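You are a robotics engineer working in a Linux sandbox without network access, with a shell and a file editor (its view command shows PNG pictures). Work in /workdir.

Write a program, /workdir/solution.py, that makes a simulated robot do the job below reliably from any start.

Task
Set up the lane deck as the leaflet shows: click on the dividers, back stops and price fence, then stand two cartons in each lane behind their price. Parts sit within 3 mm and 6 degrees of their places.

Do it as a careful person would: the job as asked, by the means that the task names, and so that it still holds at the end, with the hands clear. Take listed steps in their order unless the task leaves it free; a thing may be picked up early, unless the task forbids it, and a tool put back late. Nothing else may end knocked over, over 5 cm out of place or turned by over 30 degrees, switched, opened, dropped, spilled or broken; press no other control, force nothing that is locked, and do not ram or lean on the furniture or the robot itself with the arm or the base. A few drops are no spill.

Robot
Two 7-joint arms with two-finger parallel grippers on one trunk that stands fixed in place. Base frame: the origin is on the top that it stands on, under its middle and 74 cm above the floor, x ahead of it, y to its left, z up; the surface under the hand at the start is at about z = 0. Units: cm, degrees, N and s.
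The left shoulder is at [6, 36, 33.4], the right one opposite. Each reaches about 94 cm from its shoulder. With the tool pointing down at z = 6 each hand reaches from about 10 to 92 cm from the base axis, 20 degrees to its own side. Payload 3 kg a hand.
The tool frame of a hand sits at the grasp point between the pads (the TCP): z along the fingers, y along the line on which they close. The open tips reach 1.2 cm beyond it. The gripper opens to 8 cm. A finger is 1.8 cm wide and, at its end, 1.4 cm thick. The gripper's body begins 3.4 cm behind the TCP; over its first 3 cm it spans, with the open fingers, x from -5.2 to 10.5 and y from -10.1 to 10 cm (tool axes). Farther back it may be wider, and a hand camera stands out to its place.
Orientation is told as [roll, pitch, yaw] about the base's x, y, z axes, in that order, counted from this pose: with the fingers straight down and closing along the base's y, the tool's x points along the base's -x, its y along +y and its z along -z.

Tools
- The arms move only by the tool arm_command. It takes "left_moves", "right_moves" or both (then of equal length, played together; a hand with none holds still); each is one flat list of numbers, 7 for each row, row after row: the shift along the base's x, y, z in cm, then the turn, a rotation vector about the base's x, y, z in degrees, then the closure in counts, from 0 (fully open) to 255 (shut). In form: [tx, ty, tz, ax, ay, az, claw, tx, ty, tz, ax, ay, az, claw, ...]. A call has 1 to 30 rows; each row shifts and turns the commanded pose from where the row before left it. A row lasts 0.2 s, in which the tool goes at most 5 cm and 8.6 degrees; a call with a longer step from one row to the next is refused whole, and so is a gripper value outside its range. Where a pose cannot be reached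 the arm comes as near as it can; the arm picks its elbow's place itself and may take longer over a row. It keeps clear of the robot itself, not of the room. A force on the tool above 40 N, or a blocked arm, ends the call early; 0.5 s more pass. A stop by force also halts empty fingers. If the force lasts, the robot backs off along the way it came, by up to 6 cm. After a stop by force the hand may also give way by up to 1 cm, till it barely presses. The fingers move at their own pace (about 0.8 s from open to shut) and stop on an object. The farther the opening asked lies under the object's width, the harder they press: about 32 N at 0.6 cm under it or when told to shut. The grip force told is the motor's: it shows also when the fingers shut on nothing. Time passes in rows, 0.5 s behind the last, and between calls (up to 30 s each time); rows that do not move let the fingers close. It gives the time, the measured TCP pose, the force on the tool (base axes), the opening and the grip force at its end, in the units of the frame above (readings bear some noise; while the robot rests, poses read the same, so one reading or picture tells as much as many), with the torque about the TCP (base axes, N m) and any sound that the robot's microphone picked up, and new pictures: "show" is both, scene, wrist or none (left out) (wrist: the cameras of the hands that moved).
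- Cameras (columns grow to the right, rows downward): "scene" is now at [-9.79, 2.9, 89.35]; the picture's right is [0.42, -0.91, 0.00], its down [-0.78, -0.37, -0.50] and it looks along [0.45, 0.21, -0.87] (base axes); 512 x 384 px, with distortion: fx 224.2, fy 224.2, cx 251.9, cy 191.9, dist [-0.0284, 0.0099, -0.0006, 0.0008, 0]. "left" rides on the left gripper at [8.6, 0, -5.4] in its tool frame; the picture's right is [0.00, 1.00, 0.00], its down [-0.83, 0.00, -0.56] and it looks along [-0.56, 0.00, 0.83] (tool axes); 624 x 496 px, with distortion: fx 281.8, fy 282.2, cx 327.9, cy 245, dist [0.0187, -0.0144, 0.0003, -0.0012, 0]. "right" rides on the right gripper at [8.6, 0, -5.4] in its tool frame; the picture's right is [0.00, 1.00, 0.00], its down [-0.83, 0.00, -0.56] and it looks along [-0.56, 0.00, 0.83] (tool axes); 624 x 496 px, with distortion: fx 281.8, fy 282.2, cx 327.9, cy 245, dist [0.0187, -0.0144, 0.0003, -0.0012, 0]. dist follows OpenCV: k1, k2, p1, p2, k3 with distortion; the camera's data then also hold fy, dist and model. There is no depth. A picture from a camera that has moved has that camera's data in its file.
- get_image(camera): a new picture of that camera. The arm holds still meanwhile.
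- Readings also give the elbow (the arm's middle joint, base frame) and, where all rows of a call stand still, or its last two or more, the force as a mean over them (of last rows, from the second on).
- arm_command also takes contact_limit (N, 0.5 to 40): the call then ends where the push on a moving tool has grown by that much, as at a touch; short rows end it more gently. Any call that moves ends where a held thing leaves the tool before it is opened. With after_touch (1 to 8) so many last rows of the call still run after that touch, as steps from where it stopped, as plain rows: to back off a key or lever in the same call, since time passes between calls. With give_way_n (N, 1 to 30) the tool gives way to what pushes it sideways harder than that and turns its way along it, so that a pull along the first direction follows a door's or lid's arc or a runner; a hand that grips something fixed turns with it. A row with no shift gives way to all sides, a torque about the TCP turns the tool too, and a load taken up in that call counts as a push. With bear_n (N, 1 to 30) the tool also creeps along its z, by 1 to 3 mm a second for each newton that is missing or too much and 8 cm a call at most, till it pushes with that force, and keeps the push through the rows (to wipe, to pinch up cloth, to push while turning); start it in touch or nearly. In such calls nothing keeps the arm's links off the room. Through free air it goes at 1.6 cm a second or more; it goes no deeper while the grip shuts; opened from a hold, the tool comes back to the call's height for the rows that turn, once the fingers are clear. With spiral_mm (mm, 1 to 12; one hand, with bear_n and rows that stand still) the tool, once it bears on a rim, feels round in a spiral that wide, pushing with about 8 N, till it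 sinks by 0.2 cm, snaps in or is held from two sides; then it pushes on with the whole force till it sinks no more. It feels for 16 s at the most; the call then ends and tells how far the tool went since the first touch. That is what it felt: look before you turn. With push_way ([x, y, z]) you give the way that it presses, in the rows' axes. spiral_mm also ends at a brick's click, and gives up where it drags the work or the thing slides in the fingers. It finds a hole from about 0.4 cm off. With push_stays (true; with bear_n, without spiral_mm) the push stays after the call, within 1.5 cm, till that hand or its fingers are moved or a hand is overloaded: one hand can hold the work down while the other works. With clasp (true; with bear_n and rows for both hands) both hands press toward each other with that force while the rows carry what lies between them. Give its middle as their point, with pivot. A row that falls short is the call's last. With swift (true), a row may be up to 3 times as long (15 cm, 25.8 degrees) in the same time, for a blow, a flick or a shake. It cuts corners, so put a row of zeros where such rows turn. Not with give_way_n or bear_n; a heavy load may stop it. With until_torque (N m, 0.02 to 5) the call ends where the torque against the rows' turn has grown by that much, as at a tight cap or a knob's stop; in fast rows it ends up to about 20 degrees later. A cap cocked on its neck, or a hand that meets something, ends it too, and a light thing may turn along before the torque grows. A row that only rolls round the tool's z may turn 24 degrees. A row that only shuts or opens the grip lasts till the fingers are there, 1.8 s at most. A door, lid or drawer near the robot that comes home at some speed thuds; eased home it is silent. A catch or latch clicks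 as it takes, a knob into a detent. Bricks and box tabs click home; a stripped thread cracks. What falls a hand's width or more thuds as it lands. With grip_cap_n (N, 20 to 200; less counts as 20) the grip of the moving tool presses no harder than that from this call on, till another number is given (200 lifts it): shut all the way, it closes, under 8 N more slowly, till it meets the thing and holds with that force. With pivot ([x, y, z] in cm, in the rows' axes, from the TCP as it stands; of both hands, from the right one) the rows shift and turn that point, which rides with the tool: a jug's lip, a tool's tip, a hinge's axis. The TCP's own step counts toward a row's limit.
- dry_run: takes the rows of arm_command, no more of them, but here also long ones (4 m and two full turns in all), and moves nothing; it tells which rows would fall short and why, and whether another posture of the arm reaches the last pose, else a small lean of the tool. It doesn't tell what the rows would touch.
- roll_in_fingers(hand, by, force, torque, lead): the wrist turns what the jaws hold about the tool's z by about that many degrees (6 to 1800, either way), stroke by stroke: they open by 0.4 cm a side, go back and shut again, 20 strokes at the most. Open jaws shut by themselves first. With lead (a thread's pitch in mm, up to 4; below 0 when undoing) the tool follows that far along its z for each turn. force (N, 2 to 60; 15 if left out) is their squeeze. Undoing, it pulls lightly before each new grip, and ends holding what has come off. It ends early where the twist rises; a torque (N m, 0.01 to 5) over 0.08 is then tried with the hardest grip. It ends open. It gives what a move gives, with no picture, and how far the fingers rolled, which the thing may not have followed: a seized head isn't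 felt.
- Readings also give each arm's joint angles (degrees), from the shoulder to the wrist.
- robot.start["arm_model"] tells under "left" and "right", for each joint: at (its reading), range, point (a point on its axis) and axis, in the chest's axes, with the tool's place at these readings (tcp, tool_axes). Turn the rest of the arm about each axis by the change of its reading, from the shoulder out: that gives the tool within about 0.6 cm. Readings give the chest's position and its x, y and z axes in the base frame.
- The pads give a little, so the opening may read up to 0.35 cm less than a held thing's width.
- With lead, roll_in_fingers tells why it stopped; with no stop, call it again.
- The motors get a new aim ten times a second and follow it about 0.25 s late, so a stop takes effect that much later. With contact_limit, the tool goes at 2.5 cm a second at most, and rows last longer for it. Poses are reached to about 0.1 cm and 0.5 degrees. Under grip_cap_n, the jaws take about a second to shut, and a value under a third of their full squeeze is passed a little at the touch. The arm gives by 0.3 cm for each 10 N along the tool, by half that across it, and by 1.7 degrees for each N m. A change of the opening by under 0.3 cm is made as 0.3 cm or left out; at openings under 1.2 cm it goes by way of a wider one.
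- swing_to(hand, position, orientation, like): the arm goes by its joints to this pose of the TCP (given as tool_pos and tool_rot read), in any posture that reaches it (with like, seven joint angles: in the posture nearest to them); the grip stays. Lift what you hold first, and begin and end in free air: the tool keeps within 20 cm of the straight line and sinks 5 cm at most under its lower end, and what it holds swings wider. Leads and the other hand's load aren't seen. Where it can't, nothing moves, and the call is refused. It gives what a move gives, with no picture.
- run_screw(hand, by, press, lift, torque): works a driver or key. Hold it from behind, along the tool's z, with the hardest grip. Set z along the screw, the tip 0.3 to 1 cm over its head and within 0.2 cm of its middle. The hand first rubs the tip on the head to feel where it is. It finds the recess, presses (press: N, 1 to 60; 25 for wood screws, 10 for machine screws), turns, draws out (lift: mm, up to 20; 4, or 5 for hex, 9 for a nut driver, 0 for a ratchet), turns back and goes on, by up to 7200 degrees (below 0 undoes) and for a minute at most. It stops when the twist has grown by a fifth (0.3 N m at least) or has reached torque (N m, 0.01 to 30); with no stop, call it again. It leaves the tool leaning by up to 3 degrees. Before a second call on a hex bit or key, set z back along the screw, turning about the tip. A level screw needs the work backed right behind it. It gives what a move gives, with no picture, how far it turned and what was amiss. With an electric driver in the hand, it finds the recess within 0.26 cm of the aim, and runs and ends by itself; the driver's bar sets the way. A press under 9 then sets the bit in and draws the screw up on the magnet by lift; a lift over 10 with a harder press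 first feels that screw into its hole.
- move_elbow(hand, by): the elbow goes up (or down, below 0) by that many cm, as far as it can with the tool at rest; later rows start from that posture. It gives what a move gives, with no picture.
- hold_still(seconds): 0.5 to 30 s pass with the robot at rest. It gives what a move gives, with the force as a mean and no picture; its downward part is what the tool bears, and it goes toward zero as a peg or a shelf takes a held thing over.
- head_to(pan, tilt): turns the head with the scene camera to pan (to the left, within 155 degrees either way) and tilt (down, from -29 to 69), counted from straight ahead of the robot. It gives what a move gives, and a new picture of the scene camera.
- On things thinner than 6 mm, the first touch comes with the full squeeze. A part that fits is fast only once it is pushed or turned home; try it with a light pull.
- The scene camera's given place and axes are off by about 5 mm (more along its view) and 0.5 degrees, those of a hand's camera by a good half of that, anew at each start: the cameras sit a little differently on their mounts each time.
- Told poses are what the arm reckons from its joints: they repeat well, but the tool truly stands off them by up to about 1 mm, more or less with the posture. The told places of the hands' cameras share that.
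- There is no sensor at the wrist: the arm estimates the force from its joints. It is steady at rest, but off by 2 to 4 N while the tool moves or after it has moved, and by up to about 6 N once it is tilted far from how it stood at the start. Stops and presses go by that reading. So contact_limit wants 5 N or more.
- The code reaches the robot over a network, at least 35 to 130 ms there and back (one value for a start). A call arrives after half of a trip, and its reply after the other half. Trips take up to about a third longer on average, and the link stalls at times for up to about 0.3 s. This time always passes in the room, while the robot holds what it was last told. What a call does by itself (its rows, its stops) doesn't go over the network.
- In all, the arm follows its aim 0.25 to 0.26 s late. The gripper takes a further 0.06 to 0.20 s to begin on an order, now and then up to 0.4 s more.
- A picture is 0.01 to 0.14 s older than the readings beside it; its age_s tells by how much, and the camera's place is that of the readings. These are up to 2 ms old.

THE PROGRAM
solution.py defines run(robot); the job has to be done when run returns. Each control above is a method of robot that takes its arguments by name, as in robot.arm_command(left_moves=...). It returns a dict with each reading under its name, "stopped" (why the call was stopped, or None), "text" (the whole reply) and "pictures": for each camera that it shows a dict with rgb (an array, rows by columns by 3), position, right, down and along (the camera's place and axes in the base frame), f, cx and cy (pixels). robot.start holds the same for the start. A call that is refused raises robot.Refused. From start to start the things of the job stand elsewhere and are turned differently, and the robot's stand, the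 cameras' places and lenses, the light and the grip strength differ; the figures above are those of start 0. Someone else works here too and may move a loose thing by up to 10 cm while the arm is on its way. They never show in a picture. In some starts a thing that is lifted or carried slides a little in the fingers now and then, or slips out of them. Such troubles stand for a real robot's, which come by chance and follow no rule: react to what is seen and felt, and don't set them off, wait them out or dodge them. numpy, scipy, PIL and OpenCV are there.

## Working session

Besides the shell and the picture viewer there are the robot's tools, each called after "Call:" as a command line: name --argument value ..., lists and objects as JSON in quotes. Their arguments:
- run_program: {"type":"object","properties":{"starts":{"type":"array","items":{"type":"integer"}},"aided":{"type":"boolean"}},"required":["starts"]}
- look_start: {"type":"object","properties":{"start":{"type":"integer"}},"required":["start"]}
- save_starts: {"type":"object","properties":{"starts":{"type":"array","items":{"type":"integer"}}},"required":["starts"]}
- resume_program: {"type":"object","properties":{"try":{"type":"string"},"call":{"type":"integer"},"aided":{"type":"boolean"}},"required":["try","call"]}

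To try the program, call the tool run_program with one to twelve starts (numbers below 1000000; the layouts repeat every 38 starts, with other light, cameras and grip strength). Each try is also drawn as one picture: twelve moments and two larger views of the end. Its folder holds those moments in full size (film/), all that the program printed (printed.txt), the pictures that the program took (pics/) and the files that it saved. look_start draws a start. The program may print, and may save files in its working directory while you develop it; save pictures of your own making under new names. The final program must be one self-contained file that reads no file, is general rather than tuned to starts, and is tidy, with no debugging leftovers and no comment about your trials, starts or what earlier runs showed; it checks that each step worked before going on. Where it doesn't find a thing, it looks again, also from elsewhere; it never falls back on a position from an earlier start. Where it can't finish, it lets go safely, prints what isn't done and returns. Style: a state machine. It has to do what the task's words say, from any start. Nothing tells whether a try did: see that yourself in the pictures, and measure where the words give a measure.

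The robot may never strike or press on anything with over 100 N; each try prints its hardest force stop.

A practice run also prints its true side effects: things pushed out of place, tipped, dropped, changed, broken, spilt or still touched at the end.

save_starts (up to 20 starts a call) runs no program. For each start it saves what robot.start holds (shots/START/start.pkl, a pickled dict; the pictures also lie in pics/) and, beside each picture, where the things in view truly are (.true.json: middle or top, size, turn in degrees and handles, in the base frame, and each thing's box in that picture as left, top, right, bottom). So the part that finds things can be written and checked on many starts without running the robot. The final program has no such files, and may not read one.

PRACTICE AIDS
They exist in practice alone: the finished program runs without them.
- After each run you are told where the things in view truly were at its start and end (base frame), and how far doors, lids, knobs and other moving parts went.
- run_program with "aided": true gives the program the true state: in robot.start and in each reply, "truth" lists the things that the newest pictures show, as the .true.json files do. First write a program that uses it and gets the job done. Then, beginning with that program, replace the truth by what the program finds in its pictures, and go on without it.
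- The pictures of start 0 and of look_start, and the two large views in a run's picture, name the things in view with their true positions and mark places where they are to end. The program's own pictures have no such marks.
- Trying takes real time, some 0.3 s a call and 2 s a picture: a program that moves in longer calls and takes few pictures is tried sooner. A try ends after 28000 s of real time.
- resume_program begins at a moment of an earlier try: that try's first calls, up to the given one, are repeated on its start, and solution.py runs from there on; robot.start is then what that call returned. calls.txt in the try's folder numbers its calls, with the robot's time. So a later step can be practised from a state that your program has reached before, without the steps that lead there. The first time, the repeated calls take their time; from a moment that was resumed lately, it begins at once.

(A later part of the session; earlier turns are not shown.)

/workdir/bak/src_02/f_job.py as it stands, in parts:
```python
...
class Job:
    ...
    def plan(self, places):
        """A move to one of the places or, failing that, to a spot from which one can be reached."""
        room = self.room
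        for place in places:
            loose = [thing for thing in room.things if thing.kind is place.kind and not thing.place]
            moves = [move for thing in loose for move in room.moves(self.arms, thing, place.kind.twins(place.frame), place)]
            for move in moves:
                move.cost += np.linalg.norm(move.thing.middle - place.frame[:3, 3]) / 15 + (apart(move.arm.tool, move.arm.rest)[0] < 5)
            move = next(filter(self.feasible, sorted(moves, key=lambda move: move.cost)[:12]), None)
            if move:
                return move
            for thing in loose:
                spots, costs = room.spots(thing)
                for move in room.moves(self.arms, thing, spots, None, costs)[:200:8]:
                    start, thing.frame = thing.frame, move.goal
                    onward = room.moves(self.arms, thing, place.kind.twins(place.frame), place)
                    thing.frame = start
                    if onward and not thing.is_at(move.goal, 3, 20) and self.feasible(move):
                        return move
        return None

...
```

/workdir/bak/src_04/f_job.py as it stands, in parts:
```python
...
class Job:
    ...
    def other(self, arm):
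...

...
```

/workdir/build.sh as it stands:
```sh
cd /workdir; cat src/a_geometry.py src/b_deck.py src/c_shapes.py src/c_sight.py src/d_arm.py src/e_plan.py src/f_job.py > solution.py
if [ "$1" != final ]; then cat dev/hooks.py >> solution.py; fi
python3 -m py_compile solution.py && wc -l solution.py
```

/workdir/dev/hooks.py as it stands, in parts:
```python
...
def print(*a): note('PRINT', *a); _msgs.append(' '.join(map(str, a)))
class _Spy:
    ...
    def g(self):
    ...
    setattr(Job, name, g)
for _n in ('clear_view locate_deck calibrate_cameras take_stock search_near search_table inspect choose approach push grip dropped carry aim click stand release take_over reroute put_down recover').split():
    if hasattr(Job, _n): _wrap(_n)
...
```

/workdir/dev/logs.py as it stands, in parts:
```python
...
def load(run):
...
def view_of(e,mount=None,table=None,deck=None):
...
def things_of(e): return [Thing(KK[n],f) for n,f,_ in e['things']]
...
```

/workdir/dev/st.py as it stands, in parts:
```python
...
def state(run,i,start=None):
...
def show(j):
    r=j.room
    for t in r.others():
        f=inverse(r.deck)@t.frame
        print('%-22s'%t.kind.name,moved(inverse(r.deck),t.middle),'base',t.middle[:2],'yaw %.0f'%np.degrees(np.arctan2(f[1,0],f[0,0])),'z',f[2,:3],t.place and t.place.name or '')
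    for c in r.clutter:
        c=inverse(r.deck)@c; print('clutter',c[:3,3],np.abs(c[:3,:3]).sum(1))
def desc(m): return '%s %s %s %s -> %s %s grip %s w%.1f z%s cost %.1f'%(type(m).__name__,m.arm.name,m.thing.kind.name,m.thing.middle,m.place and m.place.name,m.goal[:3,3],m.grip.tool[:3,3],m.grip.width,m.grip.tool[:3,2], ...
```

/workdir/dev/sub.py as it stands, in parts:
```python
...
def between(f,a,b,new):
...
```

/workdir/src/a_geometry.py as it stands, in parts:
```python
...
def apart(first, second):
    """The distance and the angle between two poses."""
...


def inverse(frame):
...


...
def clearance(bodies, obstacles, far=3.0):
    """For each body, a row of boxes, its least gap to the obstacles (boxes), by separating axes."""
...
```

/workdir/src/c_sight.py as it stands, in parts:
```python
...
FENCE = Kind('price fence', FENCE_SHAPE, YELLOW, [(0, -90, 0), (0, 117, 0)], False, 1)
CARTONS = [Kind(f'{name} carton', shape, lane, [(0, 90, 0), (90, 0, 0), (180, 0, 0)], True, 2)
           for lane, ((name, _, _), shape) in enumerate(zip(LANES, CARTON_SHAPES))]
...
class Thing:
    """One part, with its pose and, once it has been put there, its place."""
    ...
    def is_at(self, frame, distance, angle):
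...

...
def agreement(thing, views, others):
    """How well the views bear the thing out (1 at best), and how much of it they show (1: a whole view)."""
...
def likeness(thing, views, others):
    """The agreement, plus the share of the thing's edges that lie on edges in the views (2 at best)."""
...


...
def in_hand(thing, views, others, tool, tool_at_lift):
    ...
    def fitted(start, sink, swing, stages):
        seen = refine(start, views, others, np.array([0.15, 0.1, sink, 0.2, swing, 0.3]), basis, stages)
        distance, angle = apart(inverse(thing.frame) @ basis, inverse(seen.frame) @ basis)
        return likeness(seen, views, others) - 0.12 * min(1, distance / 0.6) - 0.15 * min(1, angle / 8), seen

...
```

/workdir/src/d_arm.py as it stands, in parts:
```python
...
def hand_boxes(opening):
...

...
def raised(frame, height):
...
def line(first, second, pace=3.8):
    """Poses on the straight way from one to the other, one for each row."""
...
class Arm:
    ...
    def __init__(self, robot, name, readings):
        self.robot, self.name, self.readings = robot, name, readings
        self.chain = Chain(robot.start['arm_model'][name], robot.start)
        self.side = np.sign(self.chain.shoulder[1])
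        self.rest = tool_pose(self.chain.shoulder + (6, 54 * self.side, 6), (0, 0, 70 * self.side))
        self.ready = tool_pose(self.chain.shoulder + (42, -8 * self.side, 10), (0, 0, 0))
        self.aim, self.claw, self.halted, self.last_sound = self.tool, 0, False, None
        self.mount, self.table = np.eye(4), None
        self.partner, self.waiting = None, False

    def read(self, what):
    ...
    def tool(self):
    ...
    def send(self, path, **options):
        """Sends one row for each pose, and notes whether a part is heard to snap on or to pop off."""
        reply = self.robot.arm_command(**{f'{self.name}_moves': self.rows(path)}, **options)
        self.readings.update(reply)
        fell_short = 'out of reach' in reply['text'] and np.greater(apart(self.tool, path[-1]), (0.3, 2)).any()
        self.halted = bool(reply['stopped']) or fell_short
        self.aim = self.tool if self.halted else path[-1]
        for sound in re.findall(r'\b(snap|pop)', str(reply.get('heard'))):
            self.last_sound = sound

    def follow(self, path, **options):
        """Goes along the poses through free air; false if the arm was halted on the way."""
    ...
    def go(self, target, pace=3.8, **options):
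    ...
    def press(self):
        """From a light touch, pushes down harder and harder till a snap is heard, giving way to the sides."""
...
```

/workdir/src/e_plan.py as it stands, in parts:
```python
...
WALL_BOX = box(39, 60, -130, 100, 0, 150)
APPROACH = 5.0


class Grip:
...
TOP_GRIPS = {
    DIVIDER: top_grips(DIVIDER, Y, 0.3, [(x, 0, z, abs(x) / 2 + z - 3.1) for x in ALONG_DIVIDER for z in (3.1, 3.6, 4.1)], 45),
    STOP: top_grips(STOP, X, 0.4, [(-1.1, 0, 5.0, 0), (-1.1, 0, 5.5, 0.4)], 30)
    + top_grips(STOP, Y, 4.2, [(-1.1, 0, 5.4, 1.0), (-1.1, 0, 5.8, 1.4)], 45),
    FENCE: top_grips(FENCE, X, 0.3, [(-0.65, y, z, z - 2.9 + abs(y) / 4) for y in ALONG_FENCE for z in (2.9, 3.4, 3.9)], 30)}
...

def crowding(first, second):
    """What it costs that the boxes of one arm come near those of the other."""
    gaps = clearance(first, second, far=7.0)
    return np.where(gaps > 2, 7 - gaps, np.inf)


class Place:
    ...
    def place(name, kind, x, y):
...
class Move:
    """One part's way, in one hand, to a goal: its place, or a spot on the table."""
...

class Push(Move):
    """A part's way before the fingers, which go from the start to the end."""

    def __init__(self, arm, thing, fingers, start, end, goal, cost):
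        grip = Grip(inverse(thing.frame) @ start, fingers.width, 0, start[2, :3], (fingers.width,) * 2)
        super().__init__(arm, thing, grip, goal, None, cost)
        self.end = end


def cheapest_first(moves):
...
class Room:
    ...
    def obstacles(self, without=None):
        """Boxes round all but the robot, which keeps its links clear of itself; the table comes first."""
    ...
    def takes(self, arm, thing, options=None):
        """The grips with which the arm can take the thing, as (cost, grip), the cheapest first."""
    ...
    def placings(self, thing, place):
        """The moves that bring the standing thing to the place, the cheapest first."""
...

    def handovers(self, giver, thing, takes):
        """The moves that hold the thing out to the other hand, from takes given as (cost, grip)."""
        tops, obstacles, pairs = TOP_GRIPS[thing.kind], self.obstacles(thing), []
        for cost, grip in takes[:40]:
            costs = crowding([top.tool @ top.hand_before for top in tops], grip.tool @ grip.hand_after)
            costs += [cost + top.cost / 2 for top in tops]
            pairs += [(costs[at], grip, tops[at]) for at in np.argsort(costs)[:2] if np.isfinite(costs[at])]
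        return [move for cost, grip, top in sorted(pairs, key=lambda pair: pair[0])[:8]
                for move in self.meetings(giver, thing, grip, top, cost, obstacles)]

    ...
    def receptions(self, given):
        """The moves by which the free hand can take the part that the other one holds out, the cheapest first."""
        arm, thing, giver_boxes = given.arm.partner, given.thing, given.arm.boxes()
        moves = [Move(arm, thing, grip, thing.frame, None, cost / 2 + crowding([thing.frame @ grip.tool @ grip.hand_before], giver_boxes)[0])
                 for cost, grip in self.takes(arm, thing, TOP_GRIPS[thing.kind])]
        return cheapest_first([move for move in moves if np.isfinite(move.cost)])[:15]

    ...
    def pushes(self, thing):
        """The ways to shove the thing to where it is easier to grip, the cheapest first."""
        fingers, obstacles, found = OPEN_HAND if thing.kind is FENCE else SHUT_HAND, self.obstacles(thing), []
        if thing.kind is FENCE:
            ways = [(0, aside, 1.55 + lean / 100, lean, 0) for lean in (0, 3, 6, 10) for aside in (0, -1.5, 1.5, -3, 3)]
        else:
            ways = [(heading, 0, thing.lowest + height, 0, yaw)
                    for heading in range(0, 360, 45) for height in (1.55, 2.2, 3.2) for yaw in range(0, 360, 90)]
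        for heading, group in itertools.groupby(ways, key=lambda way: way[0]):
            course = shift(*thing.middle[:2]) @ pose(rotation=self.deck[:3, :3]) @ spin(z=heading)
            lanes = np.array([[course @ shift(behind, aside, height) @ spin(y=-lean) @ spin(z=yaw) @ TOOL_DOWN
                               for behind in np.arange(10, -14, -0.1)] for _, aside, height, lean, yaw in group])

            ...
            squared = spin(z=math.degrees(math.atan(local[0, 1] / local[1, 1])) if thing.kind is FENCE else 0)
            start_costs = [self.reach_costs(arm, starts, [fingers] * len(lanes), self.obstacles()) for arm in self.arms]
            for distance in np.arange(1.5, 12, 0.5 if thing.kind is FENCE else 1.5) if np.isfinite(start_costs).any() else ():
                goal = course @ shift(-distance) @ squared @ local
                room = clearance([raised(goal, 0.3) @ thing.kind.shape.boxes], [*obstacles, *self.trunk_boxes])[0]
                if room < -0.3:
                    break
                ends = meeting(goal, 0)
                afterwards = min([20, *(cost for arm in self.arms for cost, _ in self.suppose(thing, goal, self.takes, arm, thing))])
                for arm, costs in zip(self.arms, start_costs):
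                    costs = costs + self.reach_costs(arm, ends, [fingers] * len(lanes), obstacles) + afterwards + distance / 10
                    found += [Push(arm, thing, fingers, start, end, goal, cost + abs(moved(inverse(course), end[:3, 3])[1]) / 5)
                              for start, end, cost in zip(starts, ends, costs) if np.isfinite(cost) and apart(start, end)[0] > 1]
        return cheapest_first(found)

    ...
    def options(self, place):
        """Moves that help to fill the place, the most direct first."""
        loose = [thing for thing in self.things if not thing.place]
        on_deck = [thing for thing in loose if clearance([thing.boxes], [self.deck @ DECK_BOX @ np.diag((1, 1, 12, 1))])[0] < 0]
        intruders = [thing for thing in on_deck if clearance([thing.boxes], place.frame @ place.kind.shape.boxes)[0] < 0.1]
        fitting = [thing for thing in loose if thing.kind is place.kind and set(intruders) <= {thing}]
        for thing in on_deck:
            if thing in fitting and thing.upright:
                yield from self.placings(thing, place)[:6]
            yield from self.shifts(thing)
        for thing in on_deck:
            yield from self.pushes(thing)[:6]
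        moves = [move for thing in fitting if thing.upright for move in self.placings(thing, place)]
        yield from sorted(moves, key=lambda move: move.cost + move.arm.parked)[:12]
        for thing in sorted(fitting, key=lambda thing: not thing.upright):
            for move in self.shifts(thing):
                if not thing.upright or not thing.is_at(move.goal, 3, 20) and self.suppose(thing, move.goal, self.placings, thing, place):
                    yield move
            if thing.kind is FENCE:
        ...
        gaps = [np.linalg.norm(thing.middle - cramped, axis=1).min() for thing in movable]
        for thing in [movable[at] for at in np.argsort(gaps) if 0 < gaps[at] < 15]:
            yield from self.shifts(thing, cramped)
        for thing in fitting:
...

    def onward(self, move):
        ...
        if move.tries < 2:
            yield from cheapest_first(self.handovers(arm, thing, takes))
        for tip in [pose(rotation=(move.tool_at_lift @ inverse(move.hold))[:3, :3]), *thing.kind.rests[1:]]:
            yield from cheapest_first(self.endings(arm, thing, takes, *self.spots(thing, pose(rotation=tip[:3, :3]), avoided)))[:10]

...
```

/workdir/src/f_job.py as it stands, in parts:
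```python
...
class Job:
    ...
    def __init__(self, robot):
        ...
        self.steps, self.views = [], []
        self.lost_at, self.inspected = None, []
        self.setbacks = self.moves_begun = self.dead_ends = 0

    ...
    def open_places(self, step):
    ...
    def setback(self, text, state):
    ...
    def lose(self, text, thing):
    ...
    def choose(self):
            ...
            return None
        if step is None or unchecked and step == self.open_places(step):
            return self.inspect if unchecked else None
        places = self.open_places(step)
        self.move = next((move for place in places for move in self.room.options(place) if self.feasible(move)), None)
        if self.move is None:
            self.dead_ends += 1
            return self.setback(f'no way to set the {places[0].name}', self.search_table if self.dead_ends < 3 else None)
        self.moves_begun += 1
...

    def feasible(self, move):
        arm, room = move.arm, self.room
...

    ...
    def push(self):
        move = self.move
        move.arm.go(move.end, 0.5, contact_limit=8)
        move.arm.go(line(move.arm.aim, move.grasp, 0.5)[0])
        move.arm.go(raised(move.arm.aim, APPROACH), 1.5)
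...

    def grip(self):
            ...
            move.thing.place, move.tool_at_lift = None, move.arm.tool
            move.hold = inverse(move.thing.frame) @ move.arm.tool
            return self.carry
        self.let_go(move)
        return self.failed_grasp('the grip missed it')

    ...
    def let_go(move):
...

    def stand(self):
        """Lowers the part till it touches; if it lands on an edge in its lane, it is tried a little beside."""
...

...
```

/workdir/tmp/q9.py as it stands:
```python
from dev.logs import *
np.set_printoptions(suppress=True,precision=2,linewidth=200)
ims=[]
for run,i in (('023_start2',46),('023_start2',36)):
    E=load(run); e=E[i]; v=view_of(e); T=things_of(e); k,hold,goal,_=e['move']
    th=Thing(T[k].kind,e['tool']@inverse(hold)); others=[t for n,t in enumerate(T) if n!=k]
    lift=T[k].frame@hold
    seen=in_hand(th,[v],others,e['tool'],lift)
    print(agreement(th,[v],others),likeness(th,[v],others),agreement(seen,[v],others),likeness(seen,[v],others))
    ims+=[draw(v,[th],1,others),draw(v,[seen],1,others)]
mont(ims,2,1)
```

```bash
cd /workdir && grep -l "pop" runs/*/notes.txt; grep -n "pop" runs/0[12]*/notes.txt | sed -E 's/ q \[[^]]*\]//' | cut -c1-260 | head -20; grep -h -o "HEARD.*" runs/02[23]*/notes.txt | sed -E 's/[0-9.]+//g' | cut -c1-120 | sort | uniq -c | sort -rn | head -20
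```

```text
runs/010_start1/notes.txt
runs/010_start14/notes.txt
runs/014_start3/notes.txt
runs/015_start3/notes.txt
runs/017_start1/notes.txt
runs/017_start2/notes.txt
runs/019_start0/notes.txt
runs/019_start10/notes.txt
runs/023_start2/notes.txt
runs/010_start1/notes.txt:712:  #481 arm_c right rows=6 t=553.0 [32.88, -2.53, 15.29] [-0.4, 0.0, 89.8] F [0.1, 1.3, 0.5] w 3.56 HEARD pop STOPPED stopped in row 3 (right hand): the force on the tool passed its limit at 61 N (the readings are from after the st
runs/010_start14/notes.txt:278:  #232 arm_c left rows=1 t=285.0 [33.31, 9.18, 4.56] [11.2, 0.5, -180.0] F [-0.3, -1.7, -1.1] w 0.26 HEARD pop
runs/010_start14/notes.txt:369:  #279 arm_c left rows=1 t=342.6 [33.25, -14.15, 4.99] [5.5, 0.3, -179.8] F [-0.8, 1.8, 2.4] w 0.23 HEARD pop
runs/010_start14/notes.txt:436:  #309 arm_c left rows=1 t=379.0 [33.24, -14.12, 4.97] [5.6, 0.1, -179.6] F [-0.7, 0.3, 2.5] w 0.23 HEARD pop
runs/010_start14/notes.txt:502:  #338 arm_c left rows=1 t=415.3 [33.21, -14.06, 4.88] [7.1, -0.1, -179.8] F [0.1, -0.2, -0.4] w 0.26 HEARD pop
runs/010_start14/notes.txt:571:  #369 arm_c left rows=2 t=453.3 [33.39, -14.45, 6.82] [0.2, 0.0, 179.8] F [-0.4, 0.2, -1.6] w 0.26 HEARD pop
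runs/010_start14/notes.txt:638:  #399 arm_c left rows=3 t=489.4 [33.43, -14.4, 6.8] [-0.1, -0.1, 180.0] F [0.1, -0.3, -3.1] w 0.26 HEARD pop
runs/010_start14/notes.txt:703:  #428 arm_c left rows=1 t=525.6 [33.19, -14.09, 4.97] [7.0, -0.4, -179.9] F [-0.3, -1.6, 0.2] w 0.26 HEARD pop
runs/010_start14/notes.txt:769:  #457 arm_c left rows=1 t=560.5 [33.17, -14.07, 4.97] [7.2, -0.2, 179.9] F [0.1, -1.6, -0.4] w 0.26 HEARD pop
runs/010_start14/notes.txt:835:  #486 arm_c left rows=1 t=595.2 [33.19, -14.33, 4.9] [2.5, 0.3, -179.4] F [-0.5, -0.4, 0.0] w 0.23 HEARD pop
runs/010_start14/notes.txt:917:  #527 arm_c left rows=1 t=641.5 [33.17, -14.07, 4.88] [7.4, 0.3, -179.8] F [0.7, -1.4, -0.4] w 0.26 HEARD pop
runs/010_start14/notes.txt:983:  #556 arm_c left rows=1 t=677.1 [33.21, -14.08, 4.74] [8.0, 0.1, -179.7] F [0.7, -0.2, -0.1] w 0.23 HEARD pop
runs/010_start14/notes.txt:1049:  #585 arm_c left rows=1 t=712.5 [33.18, -14.14, 4.98] [6.0, -0.3, 179.6] F [-1.5, 0.9, 1.0] w 0.26 HEARD pop
runs/010_start14/notes.txt:1115:  #614 arm_c left rows=1 t=747.4 [33.29, -14.03, 5.36] [7.8, 0.0, -179.8] F [0.4, 1.7, 2.3] w 0.23 HEARD pop
runs/010_start14/notes.txt:1180:  #642 arm_c left rows=1 t=781.1 [33.28, -14.09, 4.89] [6.5, -0.3, 180.0] F [0.4, -1.6, 0.4] w 0.26 HEARD pop
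runs/014_start3/notes.txt:183:  #153 arm_c left rows=4 t=206.8 [33.35, 11.34, 6.58] [-0.7, 15.7, -0.2] F [0.2, -0.2, -0.7] w 0.23 HEARD pop
runs/015_start3/notes.txt:266:  #185 arm_c left rows=4 t=268.4 [32.87, -15.27, 11.22] [-1.8, 0.7, -90.3] F [1.1, -0.4, -1.6] w 1.44 HEARD pop
runs/017_start1/notes.txt:839:  #505 swing left rows=0 t=732.2 [26.74, 14.05, 8.93] [-9.2, -23.5, -175.6] F [0.5, -4.5, 3.8] w 6.44 HEARD pop STOPPED stopped (left hand): the force on the tool passed its limit at 43 N (the readings are from after the stop); th
runs/017_start1/notes.txt:840:    TEXT heard: pop | stops so far: 2, the hardest at 55 N | stopped (left hand): the force on the tool passed its limit at 43 N (the readings are from after the stop); the commanded pose is now the measured one
runs/017_start2/notes.txt:560:  #367 arm_c right rows=1 t=520.2 [34.26, 0.15, 5.25] [-0.7, -0.3, 94.3] F [4.8, -1.1, -0.4] w 0.9 HEARD pop
     92 HEARD snap
      3 HEARD snap STOPPED stopped in row  (left hand): it sank and bears again, or is held from two sides; the commanded pose i
      2 HEARD thud STOPPED stopped in row  (left hand): the held thing left the tool; the commanded pose is now the measured one
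      2 HEARD snap STOPPED stopped in row  (right hand): it sank and bears again, or is held from two sides; the commanded pose 
      1 HEARD thud STOPPED stopped in row  (right hand): the held thing left the tool; the commanded pose is now the measured on
      1 HEARD snap STOPPED stopped in row  (left hand): the force on the tool passed its limit at  N (the readings are from afte
      1 HEARD pop
```

```bash
cd /workdir && cat > tmp/e2.py <<'E'
from dev.sub import *
# 1, 3
sub(P,'for lean in (0, 3, 6, 10) for aside','for lean in (0, 3, 6, 10, 14, 18) for aside')
sub(P,'''        for thing in on_deck:
            if thing in fitting and thing.upright:''','''        for thing in loose:
            if thing.kind is FENCE and thing.upright and not any(self.takes(arm, thing) for arm in self.arms):
                yield from [push for push in self.pushes(thing)[:6] if push.cost < HOPELESS]
        for thing in on_deck:
            if thing in fitting and thing.upright:''')
sub(P,'afterwards = min([20, ','afterwards = min([HOPELESS, ')
sub(P,'APPROACH = 5.0\n','APPROACH = 5.0\nHOPELESS = 20.0\n')
sub(P,'''if 0 < gaps[at] < 15]:''','''if 0 < gaps[at] < 15 and (intruders or fitting)]:''')
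sub(J,'''        places = self.open_places(step)
        self.move = next((move for place in places for move in self.room.options(place) if self.feasible(move)), None)
''','''        place = self.open_places(step)[0]
        self.move = next(filter(self.feasible, self.room.options(place)), None)
''')
sub(J,'places[0].name','place.name')
# 4
sub(P,'''def crowding(first, second):
    """What it costs that the boxes of one arm come near those of the other."""
    gaps = clearance(first, second, far=7.0)
    return np.where(gaps > 2, 7 - gaps, np.inf)''','''def crowding(first, second, least=2.0):
    """What it costs that the boxes of one arm come near those of the other."""
    gaps = clearance(first, second, far=7.0)
    return np.where(gaps > least, 7 - gaps, np.inf)''')
sub(P,'''        moves = [Move(arm, thing, grip, thing.frame, None, cost / 2 + crowding([thing.frame @ grip.tool @ grip.hand_before], giver_boxes)[0])
                 for cost, grip in self.takes(arm, thing, TOP_GRIPS[thing.kind])]
''','''        moves = [Move(arm, thing, grip, thing.frame, None, cost / 2) for cost, grip in self.takes(arm, thing, TOP_GRIPS[thing.kind])]
        for move in moves:
            move.cost += crowding([move.grasp @ move.grip.hand_before], giver_boxes, 1.0)[0]
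''')
sub(P,'''            yield from cheapest_first(self.handovers(arm, thing, takes))
''','''            yield from [other for other in cheapest_first(self.handovers(arm, thing, takes))
                        if np.greater(apart(other.goal, move.goal), (5, 20)).any()]
''')
# 5
sub(S,'''        return likeness(seen, views, others) - 0.12''','''        shown = min(1, agreement(seen, views, others)[1] / 0.25)
        return shown * likeness(seen, views, others) - 0.12''')
# 6
between(J,'''        move = self.move
        move.thing.frame = move.held
        move.arm.go(raised(move.arm.tool, -move.thing.lowest)''','''        self.let_go(move)
        return self.lose('it was put down''','''        move, arm, obstacles = self.move, self.move.arm, self.room.obstacles(self.move.thing)
        move.thing.frame = move.held
        path = line(arm.tool, raised(arm.tool, -move.thing.lowest), 0.3)
        clear = itertools.takewhile(lambda tool: clearance([tool @ move.grip.hand_after], obstacles)[0] > 0.4, path)
        arm.follow(list(clear), contact_limit=7)
''')
# 7
sub(A,'''        self.partner, self.waiting = None, False
''','''        self.partner, self.waiting, self.pops = None, False, []
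''')
sub(A,'''        self.aim = self.tool if self.halted else path[-1]
        for sound in re.findall(r'\\b(snap|pop)', str(reply.get('heard'))):
            self.last_sound = sound
''','''        for sound in re.findall(r'\\b(snap|pop)', str(reply.get('heard'))):
            self.last_sound = sound
            if sound == 'pop':
                self.pops += [part for tool in (self.aim, *path) for part in tool @ hand_boxes(self.opening)]
        self.aim = self.tool if self.halted else path[-1]
''')
sub(P,'''class Push(Move):''','''class Press(Move):
    """A second press on a clicked part that may have come loose."""


class Push(Move):''')
sub(P,'''    def handovers(self, giver''','''    def pressings(self, thing):
        """The moves that press the clicked part once more, the cheapest first."""
        return [Press(move.arm, thing, move.grip, move.goal, move.place) for move in self.placings(thing, thing.place)
                if apart(move.goal, thing.frame)[1] < 90][:10]

    def handovers(self, giver''')
sub(J,'''        self.lost_at, self.inspected = None, []
''','''        self.lost_at, self.inspected, self.doubted = None, [], []
''')
sub(J,'''        if step is None or unchecked and step''','''        self.note_doubts()
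        if self.doubted:
            return self.secure
        if step is None or unchecked and step''')
sub(J,'''    def feasible(self, move):''','''    def note_doubts(self):
        """Doubts the clicked parts near which a hand moved while something was heard to pop off."""
        pops = [part for arm in self.arms for part in arm.pops]
        self.doubted = [thing for thing in self.room.things if thing.place and thing.kind not in CARTONS
                        and (thing in self.doubted or pops and clearance([thing.boxes], pops, far=6)[0] < 6)]
        for arm in self.arms:
            arm.pops = []

    def secure(self):
        thing = self.doubted.pop()
        self.move = next(filter(self.feasible, self.room.pressings(thing)), None)
        return self.approach if self.move else self.setback(f'the {thing.place.name} may be loose', self.choose)

    def feasible(self, move):''')
sub(J,'''            move.hold = inverse(move.thing.frame) @ move.arm.tool
            return self.carry
''','''            move.hold = inverse(move.thing.frame) @ move.arm.tool
            return self.press_again if isinstance(move, Press) and move.thing.is_at(move.goal, 0.35, 5) else self.carry
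''')
sub(J,'''    def stand(self):''','''    def press_again(self):
        self.move.arm.last_sound = None
        self.move.arm.press()
        return self.release

    def stand(self):''')
sub(H,'take_over reroute put_down recover','take_over reroute put_down recover secure press_again')
E
python3 tmp/e2.py && sh build.sh && cat > tmp/q1.py <<'E'
from dev.st import *
for run,i in (('023_start3',0),('023_start25',0),('023_start25',13)):
    j=state(run,i); r=j.room
    f=[t for t in r.things if t.kind is FENCE][0]
    for a in j.arms: print(a.name,'takes',[(round(c,1),g.tool[:3,3]) for c,g in r.takes(a,f)][:5])
    t=time.time(); P=r.pushes(f); print(len(P),time.time()-t)
    for p in P[:4]: print(desc(p))
E
python3 tmp/q1.py; python3 tmp/q9.py; python3 tmp/q10.py | head -12
```

```text
2154 solution.py
left takes []
right takes []
416 4.4947474002838135
Push left price fence [49.1 -1.9  1.7] -> None [46.6 -1.9 -0. ] grip [2.59 0.27 1.58] w8.0 z[ 0.05  0.01 -1.  ] cost 2.7
Push right price fence [49.1 -1.9  1.7] -> None [46.6 -1.9 -0. ] grip [2.59 0.27 1.58] w8.0 z[ 0.05  0.01 -1.  ] cost 2.7
Push left price fence [49.1 -1.9  1.7] -> None [46.1 -1.9 -0. ] grip [2.59 0.27 1.58] w8.0 z[ 0.05  0.01 -1.  ] cost 2.7
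Push right price fence [49.1 -1.9  1.7] -> None [46.1 -1.9 -0. ] grip [2.59 0.27 1.58] w8.0 z[ 0.05  0.01 -1.  ] cost 2.7
left takes []
right takes []
264 3.966830253601074
Push left price fence [47.71 -2.05  1.7 ] -> None [44.71 -2.05 -0.  ] grip [ 2.58 -0.29  1.61] w8.0 z[ 0.1  -0.01 -0.99] cost 2.8
Push right price fence [47.71 -2.05  1.7 ] -> None [44.71 -2.05 -0.  ] grip [ 2.58 -0.29  1.61] w8.0 z[ 0.1  -0.01 -0.99] cost 2.8
Push left price fence [47.71 -2.05  1.7 ] -> None [44.71 -2.05 -0.  ] grip [ 2.58 -0.29  1.65] w8.0 z[ 0.17 -0.02 -0.98] cost 2.9
Push right price fence [47.71 -2.05  1.7 ] -> None [44.71 -2.05 -0.  ] grip [ 2.58 -0.29  1.65] w8.0 z[ 0.17 -0.02 -0.98] cost 2.9
left takes []
right takes []
8 2.2856271266937256
Push left price fence [47.72 -2.13  1.7 ] -> None [45.72 -2.13 -0.  ] grip [ 2.58 -0.3   1.61] w8.0 z[ 0.1  -0.01 -0.99] cost 5.5
Push right price fence [47.72 -2.13  1.7 ] -> None [45.72 -2.13 -0.  ] grip [ 2.58 -0.3   1.61] w8.0 z[ 0.1  -0.01 -0.99] cost 5.5
Push left price fence [47.72 -2.13  1.7 ] -> None [45.72 -2.13 -0.  ] grip [ 2.61 -1.81  1.61] w8.0 z[ 0.1  -0.01 -0.99] cost 6.0
Push right price fence [47.72 -2.13  1.7 ] -> None [45.72 -2.13 -0.  ] grip [ 2.61 -1.81  1.61] w8.0 z[ 0.1  -0.01 -0.99] cost 6.0
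divider [ 25.91 -12.07  13.94] [-112.3  -16.2  129.9  154.6   69.    84.3  -35.1] [ 17.11 -25.5   62.3 ] [-124.88  -26.16  126.46   -1.09    6.86   11.13   -4.27]
15 35
Move left divider [ 25.91 -12.07  13.94] -> None [ 25.15 -13.39  12.64] grip [4.  0.  3.1] w0.3 z[ 0.  0. -1.] cost 7.2 [25.36 -9.01 20.54] [-0.38 -0.66 -0.65]
  end gaps [3.] [1.78] [1.78] [33, 33]
  up [np.float64(1.8), np.float64(3.0), np.float64(3.0), np.float64(2.4), np.float64(1.8), np.float64(1.2), np.float64(0.6), np.float64(1.9)] [np.float64(0.0), np.float64(0.0), np.float64(0.0), np.float64(0.0), np.float64(0.0), np.float64(0.0), np.float64(0.0), np.float64(0.0)]
Move left divider [ 25.91 -12.07  13.94] -> None [ 25.15 -13.39  12.64] grip [4.  0.  3.1] w0.3 z[ 0.  0. -1.] cost 7.2 [25.36 -9.01 20.54] [-0.38 -0.66 -0.65]
  end gaps [3.] [1.78] [1.78] [33, 33]
  up [np.float64(1.8), np.float64(3.0), np.float64(3.0), np.float64(2.4), np.float64(1.8), np.float64(1.2), np.float64(0.6), np.float64(1.9)] [np.float64(0.0), np.float64(0.0), np.float64(0.0), np.float64(0.0), np.float64(0.0), np.float64(0.0), np.float64(0.0), np.float64(0.0)]
Move left divider [ 25.91 -12.07  13.94] -> None [ 25.15 -13.39  12.64] grip [4.  0.  3.1] w0.3 z[-0.26  0.   -0.97] cost 7.3 [25.36 -9.01 20.54] [-0.18 -0.57 -0.8 ]
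  end gaps [3.] [2.7] [2.7] [33, 33]
  up [np.float64(2.7), np.float64(3.0), np.float64(2.7), np.float64(2.1), np.float64(1.5), np.float64(0.8), np.float64(-0.3), np.float64(1.4)] [np.float64(0.0), np.float64(0.0), np.float64(0.0), np.float64(0.0), np.float64(0.0), np.float64(0.0), np.float64(0.0), np.float64(0.0)]
Move left divider [ 25.91 -12.07  13.94] -> None [ 25.15 -13.39  12.64] grip [4.  0.  3.1] w0.3 z[-0.26  0.   -0.97] cost 7.3 [25.36 -9.01 20.54] [-0.18 -0.57 -0.8 ]Traceback (most recent call last):
  File "/workdir/tmp/q9.py", line 9, in <module>
    print(agreement(th,[v],others),likeness(th,[v],others),agreement(seen,[v],others),likeness(seen,[v],others))
                                                           ~~~~~~~~~^^^^^^^^^^^^^^^^^
  File "c_sight", line 244, in agreement
AttributeError: 'NoneType' object has no attribute 'kind'
```

```bash
cd /workdir && cat > tmp/q12.py <<'E'
from dev.logs import *
import glob,collections
np.set_printoptions(suppress=True,precision=2,linewidth=200)
sh=collections.defaultdict(list)
for f in sorted(glob.glob('runs/02[23]_*')):
    run=f.split('/')[1]; E=load(run)
    for i,e in enumerate(E):
        if e['name']!='aim' or e['move'][0]<0: continue
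        v=view_of(e); T=things_of(e); k,hold,goal,_=e['move']
        th=Thing(T[k].kind,e['tool']@inverse(hold)); others=[t for n,t in enumerate(T) if n!=k]
        a,s=agreement(th,[v],others); sh[th.kind.name[-6:]].append(round(s,2))
        if s<0.3: print(run,i,th.kind.name,round(a,2),round(s,2),hold[:3,3],hold[:3,2])
for k,v in sh.items(): print(k,len(v),np.percentile(v,[0,5,25,50]))
E
python3 tmp/q12.py
```

```text
ivider 55 [0.35 0.48 0.52 0.58]
k stop 48 [0.38 0.49 0.7  0.74]
 fence 9 [0.37 0.37 0.39 0.43]
carton 127 [0.72 0.84 0.86 0.9 ]
```

```bash
cd /workdir && sh build.sh && cp -r src bak/src_08
```

```text
2154 solution.py
```

Call:
run_program --starts '[3,25,18,2,14,22]' --aided true

```text
start 3: the program ran to its end; ended at 890 s after 567 calls; force stops 0; side effects: none; picture: runs/025_start3/film.png
truly, at the start (base frame, cm): rose soap carton middle [43.5, -26.6, 4.3], turned -74.0 degrees; rose soap carton middle [40.8, -40.0, 4.3], turned -85.0 degrees; air freshener carton middle [16.3, -26.2, 3.9], turned -96.0 degrees; air freshener carton middle [26.6, -33.7, 3.9], turned -107.0 degrees; flush block carton middle [50.2, -31.5, 3.5], turned -87.0 degrees; flush block carton middle [56.4, -37.4, 3.5], turned -103.0 degrees; moth ball carton middle [34.0, -29.8, 3.7], turned -170.0 degrees; moth ball carton middle [34.5, -41.9, 3.7], turned 67.0 degrees; lane divider middle [39.8, 39.0, 2.0], turned -100.0 degrees; lane divider middle [30.7, 31.6, 2.0], turned -94.0 degrees; lane divider middle [28.4, 26.0, 2.0], turned -92.0 degrees; lane divider middle [32.3, 21.4, 2.0], turned -88.0 degrees; lane divider middle [24.2, 17.1, 2.0], turned -89.0 degrees; back stop middle [42.6, 31.5, 2.8], turned -109.0 degrees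; back stop middle [44.1, 18.6, 2.8], turned -106.0 degrees; back stop middle [55.3, 22.1, 2.8], turned -69.0 degrees
truly, at the end (base frame, cm): rose soap carton middle [31.3, 7.5, 5.7], turned -90.0 degrees; rose soap carton middle [28.2, 7.6, 5.7], turned -90.0 degrees; air freshener carton middle [28.2, -0.2, 5.3], turned -90.0 degrees; air freshener carton middle [31.9, -0.3, 5.3], turned -90.0 degrees; flush block carton middle [32.6, -7.9, 4.9], turned -90.0 degrees; flush block carton middle [28.6, -7.8, 4.9], turned -90.0 degrees; moth ball carton middle [31.7, -15.6, 5.1], turned -90.0 degrees; moth ball carton middle [28.4, -15.6, 5.1], turned -90.0 degrees; lane divider middle [33.4, -19.4, 3.4], turned -90.0 degrees; lane divider middle [33.4, 11.4, 3.4], turned -90.0 degrees; lane divider middle [33.4, 3.7, 3.4], turned -90.0 degrees; lane divider middle [33.4, -11.7, 3.4], turned -90.0 degrees; lane divider middle [33.4, -4.0, 3.4], turned -90.0 degrees; price fence middle [25.8, -4.0, 3.1], turned -90.0 degrees; zero tile middle [29.0, -104.0, 3.7], turned -90.0 degrees; sign column middle [27.5, -72.5, 3.5], turned 90.0 degrees
price fence: it had to be pushed into the open | flush block carton: it slipped from the fingers | the lane deck is set up cpu 163

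start 25: the program ran to its end; ended at 808 s after 504 calls; force stops 0; side effects: none; picture: runs/025_start25/film.png
truly, at the start (base frame, cm): rose soap carton middle [42.9, -23.0, 4.3], turned -75.0 degrees; rose soap carton middle [41.7, -34.4, 4.3], turned -91.0 degrees; air freshener carton middle [20.7, -21.6, 3.9], turned -50.0 degrees; air freshener carton middle [20.7, -36.5, 3.9], turned -55.0 degrees; flush block carton middle [49.6, -24.7, 3.5], turned -102.0 degrees; flush block carton middle [47.9, -37.6, 3.5], turned -91.0 degrees; moth ball carton middle [35.0, -25.5, 3.7], turned 45.0 degrees; moth ball carton middle [34.5, -35.9, 3.7], turned -109.0 degrees; lane divider middle [31.7, 41.9, 2.0], turned -91.0 degrees; lane divider middle [24.4, 36.4, 2.0], turned -83.0 degrees; lane divider middle [29.6, 31.2, 2.0], turned -92.0 degrees; lane divider middle [31.3, 26.7, 2.0], turned -85.0 degrees; lane divider middle [30.3, 22.2, 2.0], turned -86.0 degrees; back stop middle [43.9, 35.8, 1.3], turned 20.0 degrees; back stop middle [44.5, 28.2, 2.8], turned -83.0 degrees; back stop middle [57.8, 23.7, 2.8], turned -86.0 degrees
truly, at the end (base frame, cm): rose soap carton middle [31.3, 12.6, 5.7], turned -90.0 degrees; rose soap carton middle [28.3, 12.6, 5.7], turned -90.0 degrees; air freshener carton middle [32.0, 4.9, 5.3], turned -90.0 degrees; air freshener carton middle [28.5, 4.9, 5.3], turned -90.0 degrees; flush block carton middle [32.6, -2.9, 4.9], turned -90.0 degrees; flush block carton middle [28.6, -2.8, 4.9], turned -90.0 degrees; moth ball carton middle [31.7, -10.6, 5.1], turned 90.0 degrees; moth ball carton middle [28.2, -10.5, 5.1], turned -90.0 degrees; lane divider middle [33.4, 8.7, 3.4],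 turned -90.0 degrees; lane divider middle [33.4, 16.4, 3.4], turned -90.0 degrees; lane divider middle [33.4, 1.0, 3.4], turned -90.0 degrees; lane divider middle [33.4, -6.7, 3.4], turned -90.0 degrees; lane divider middle [33.4, -14.4, 3.4], turned -90.0 degrees; back stop middle [34.3, 12.6, 4.2], turned -90.0 degrees; back stop middle [35.9, -2.8, 4.2], turned -90.0 degrees; back stop middle [35.1, 4.9, 4.2], turned -90.0 degrees
price fence: it had to be pushed into the open | the lane deck is set up cpu 126

start 18: the program ran to its end; ended at 830 s after 499 calls; force stops 0; side effects: none; picture: runs/025_start18/film.png
truly, at the start (base frame, cm): rose soap carton middle [36.1, -8.1, 4.3], turned -153.0 degrees; rose soap carton middle [34.7, -15.1, 4.3], turned -94.0 degrees; air freshener carton middle [16.5, -8.5, 3.9], turned -49.0 degrees; air freshener carton middle [9.3, -19.8, 3.9], turned -96.0 degrees; flush block carton middle [43.6, -8.3, 3.5], turned -95.0 degrees; flush block carton middle [44.1, -19.8, 3.5], turned -99.0 degrees; moth ball carton middle [26.8, -7.6, 3.7], turned -91.0 degrees; moth ball carton middle [27.5, -19.1, 3.7], turned -87.0 degrees; lane divider middle [27.4, 56.2, 2.0], turned -85.0 degrees; lane divider middle [24.4, 52.0, 2.0], turned -86.0 degrees; lane divider middle [25.0, 46.1, 2.0], turned -88.0 degrees; lane divider middle [28.6, 42.2, 2.0], turned -87.0 degrees; lane divider middle [26.3, 38.1, 2.0], turned -87.0 degrees; back stop middle [38.4, 55.9, 2.8], turned -74.0 degrees; back stop middle [38.1, 42.8, 2.8], turned -83.0 degrees; back stop middle [49.1, 53.2, 2.8], turned -101.0 degrees
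truly, at the end (base frame, cm): rose soap carton middle [26.2, 27.6, 5.7], turned -90.0 degrees; rose soap carton middle [23.1, 27.7, 5.7], turned -90.0 degrees; air freshener carton middle [26.9, 19.8, 5.3], turned -90.0 degrees; air freshener carton middle [23.3, 19.8, 5.3], turned 90.0 degrees; flush block carton middle [27.6, 12.3, 4.9], turned -90.0 degrees; flush block carton middle [23.6, 12.1, 4.9], turned -90.0 degrees; moth ball carton middle [26.5, 4.6, 5.1], turned -91.0 degrees; moth ball carton middle [23.1, 4.5, 5.1], turned -90.0 degrees; lane divider middle [28.4, 0.6, 3.4], turned -90.0 degrees; lane divider middle [28.4, 8.3, 3.4], turned -90.0 degrees; lane divider middle [28.4, 31.4, 3.4], turned -90.0 degrees; lane divider middle [28.4, 16.0, 3.4], turned -90.0 degrees; lane divider middle [28.4, 23.7, 3.4], turned -90.0 degrees; price fence middle [20.8, 16.0, 3.1], turned -90.0 degrees; three tile middle [24.0, -89.0, 3.7], turned -90.0 degrees; eight tile middle [24.0, -94.0, 3.7], turned -90.0 degrees
moth ball carton: it slipped from the fingers | flush block carton: it slipped from the fingers | the lane deck is set up cpu 101

start 2: the program ran to its end; ended at 722 s after 443 calls; force stops 0; side effects: none; picture: runs/025_start2/film.png
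truly, at the start (base frame, cm): rose soap carton middle [42.5, -28.1, 4.3], turned -101.0 degrees; rose soap carton middle [41.7, -39.0, 4.3], turned -74.0 degrees; air freshener carton middle [13.3, -18.4, 3.9], turned 135.0 degrees; air freshener carton middle [20.4, -27.4, 3.9], turned -86.0 degrees; flush block carton middle [49.4, -22.0, 3.5], turned -87.0 degrees; flush block carton middle [60.9, -35.9, 3.5], turned -69.0 degrees; moth ball carton middle [36.3, -27.9, 3.7], turned -79.0 degrees; moth ball carton middle [34.0, -36.2, 3.7], turned 143.0 degrees; lane divider middle [24.6, 39.1, 2.0], turned -97.0 degrees; lane divider middle [28.6, 33.2, 2.0], turned -73.0 degrees; lane divider middle [33.3, 27.3, 2.0], turned -87.0 degrees; lane divider middle [33.9, 21.7, 2.0], turned -92.0 degrees; lane divider middle [28.1, 16.9, 2.0], turned -93.0 degrees; back stop middle [55.9, 20.9, 2.8], turned -114.0 degrees; back stop middle [45.2, 22.0, 2.8], turned -90.0 degrees; back stop middle [48.1, 31.9, 2.8], turned -72.0 degrees
truly, at the end (base frame, cm): rose soap carton middle [31.3, 7.5, 5.7], turned -90.0 degrees; rose soap carton middle [28.2, 7.6, 5.7], turned -90.0 degrees; air freshener carton middle [31.8, -0.2, 5.3], turned 90.0 degrees; air freshener carton middle [28.3, -0.2, 5.3], turned 90.0 degrees; flush block carton middle [32.6, -7.9, 4.9], turned -90.0 degrees; flush block carton middle [28.6, -7.8, 4.9], turned -90.0 degrees; moth ball carton middle [31.6, -15.6, 5.1], turned -90.0 degrees; moth ball carton middle [28.2, -15.6, 5.1], turned 90.0 degrees; lane divider middle [33.4, 11.4, 3.4], turned -91.0 degrees; lane divider middle [33.4, 3.7, 3.4], turned -90.0 degrees; lane divider middle [33.4, -4.0, 3.4], turned -90.0 degrees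; lane divider middle [33.4, -19.4, 3.4], turned -90.0 degrees; lane divider middle [33.4, -11.7, 3.4], turned -90.0 degrees; price fence middle [25.8, -4.0, 3.1], turned -90.0 degrees; zero tile middle [29.0, -104.0, 3.7], turned -90.0 degrees; sign column middle [27.5, -72.5, 3.5], turned 90.0 degrees
flush block carton: it is not where it was seen | the lane deck is set up cpu 120

start 14: the program ran to its end; ended at 795 s after 483 calls; force stops 0; side effects: none; picture: runs/025_start14/film.png
truly, at the start (base frame, cm): rose soap carton middle [42.3, -23.4, 4.3], turned 143.0 degrees; rose soap carton middle [55.8, -30.0, 4.3], turned -75.0 degrees; air freshener carton middle [25.6, -23.6, 3.9], turned -94.0 degrees; air freshener carton middle [13.4, -22.7, 3.9], turned -85.0 degrees; flush block carton middle [48.8, -20.0, 3.5], turned -90.0 degrees; flush block carton middle [37.5, -43.3, 3.5], turned -99.0 degrees; moth ball carton middle [35.0, -24.5, 3.7], turned -111.0 degrees; moth ball carton middle [33.6, -34.9, 3.7], turned 9.0 degrees; lane divider middle [39.8, 43.0, 2.0], turned -93.0 degrees; lane divider middle [28.3, 37.7, 2.0], turned -104.0 degrees; lane divider middle [34.1, 32.2, 2.0], turned -91.0 degrees; lane divider middle [26.6, 26.6, 2.0], turned -89.0 degrees; lane divider middle [32.4, 22.9, 2.0], turned -86.0 degrees; back stop middle [55.9, 26.7, 2.8], turned -103.0 degrees; back stop middle [44.2, 25.9, 2.8], turned -91.0 degrees; back stop middle [62.5, 29.3, 2.8], turned -115.0 degrees
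truly, at the end (base frame, cm): rose soap carton middle [31.3, 12.5, 5.7], turned 90.0 degrees; rose soap carton middle [28.1, 12.6, 5.7], turned -90.0 degrees; air freshener carton middle [31.9, 4.8, 5.3], turned -90.0 degrees; air freshener carton middle [28.5, 4.8, 5.3], turned 90.0 degrees; flush block carton middle [32.5, -2.8, 4.9], turned -90.0 degrees; flush block carton middle [28.6, -2.9, 4.9], turned 90.0 degrees; moth ball carton middle [31.6, -10.7, 5.1], turned -90.0 degrees; moth ball carton middle [28.2, -10.5, 5.1], turned -90.0 degrees; lane divider middle [33.4, -14.4, 3.4], turned -90.0 degrees; lane divider middle [33.4, 16.4, 3.4], turned -90.0 degrees; lane divider middle [33.4, 1.0, 3.4], turned -90.0 degrees; lane divider middle [33.4, 8.7, 3.4], turned -90.0 degrees; lane divider middle [33.4, -6.7, 3.4], turned -90.0 degrees; back stop middle [35.1, 4.9, 4.2], turned -90.0 degrees; back stop middle [34.7, -10.5, 4.2], turned -91.0 degrees; back stop middle [34.3, 12.6, 4.2], turned -91.0 degrees
price fence: it had to be pushed into the open | the lane deck is set up cpu 128

start 22: the program ran to its end; ended at 815 s after 512 calls; force stops 0; side effects: none; picture: runs/025_start22/film.png
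truly, at the start (base frame, cm): rose soap carton middle [42.7, -14.9, 4.3], turned 169.0 degrees; rose soap carton middle [44.2, -21.7, 4.3], turned -99.0 degrees; air freshener carton middle [23.3, -14.7, 3.9], turned -121.0 degrees; air freshener carton middle [15.2, -23.6, 3.9], turned -66.0 degrees; flush block carton middle [59.4, -10.0, 3.5], turned -63.0 degrees; flush block carton middle [59.3, -18.2, 3.5], turned -80.0 degrees; moth ball carton middle [31.7, -15.5, 3.7], turned -100.0 degrees; moth ball carton middle [34.5, -28.4, 3.7], turned -59.0 degrees; lane divider middle [23.1, 54.0, 2.0], turned -98.0 degrees; lane divider middle [33.5, 47.1, 2.0], turned -87.0 degrees; lane divider middle [29.5, 42.7, 2.0], turned -83.0 degrees; lane divider middle [30.0, 37.2, 2.0], turned -92.0 degrees; lane divider middle [31.5, 32.7, 2.0], turned -92.0 degrees; back stop middle [38.5, 52.3, 2.8], turned -105.0 degrees; back stop middle [44.8, 34.2, 2.8], turned -82.0 degrees; back stop middle [49.9, 46.1, 2.8], turned -72.0 degrees
truly, at the end (base frame, cm): rose soap carton middle [31.2, 22.6, 5.7], turned -90.0 degrees; rose soap carton middle [28.2, 22.6, 5.7], turned -90.0 degrees; air freshener carton middle [32.0, 14.9, 5.3], turned -90.0 degrees; air freshener carton middle [28.3, 14.9, 5.3], turned 90.0 degrees; flush block carton middle [32.5, 7.2, 4.9], turned -90.0 degrees; flush block carton middle [28.6, 7.2, 4.9], turned -90.0 degrees; moth ball carton middle [31.6, -0.5, 5.1], turned -90.0 degrees; moth ball carton middle [28.3, -0.6, 5.1], turned -90.0 degrees; lane divider middle [33.4, 26.4, 3.4], turned -90.0 degrees; lane divider middle [33.4, 18.7, 3.4], turned -90.0 degrees; lane divider middle [33.4, 11.0, 3.4], turned -90.0 degrees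; lane divider middle [33.4, 3.3, 3.4], turned -90.0 degrees; lane divider middle [33.4, -4.4, 3.4], turned -90.0 degrees; price fence middle [25.8, 11.0, 3.1], turned -90.0 degrees; zero tile middle [29.0, -89.0, 3.7], turned -90.0 degrees; three tile middle [29.0, -94.0, 3.7], turned -90.0 degrees
price fence: it slipped from the fingers | price fence: it slipped from the fingers | flush block carton: it is not where it was seen | the lane deck is set up cpu 106
```

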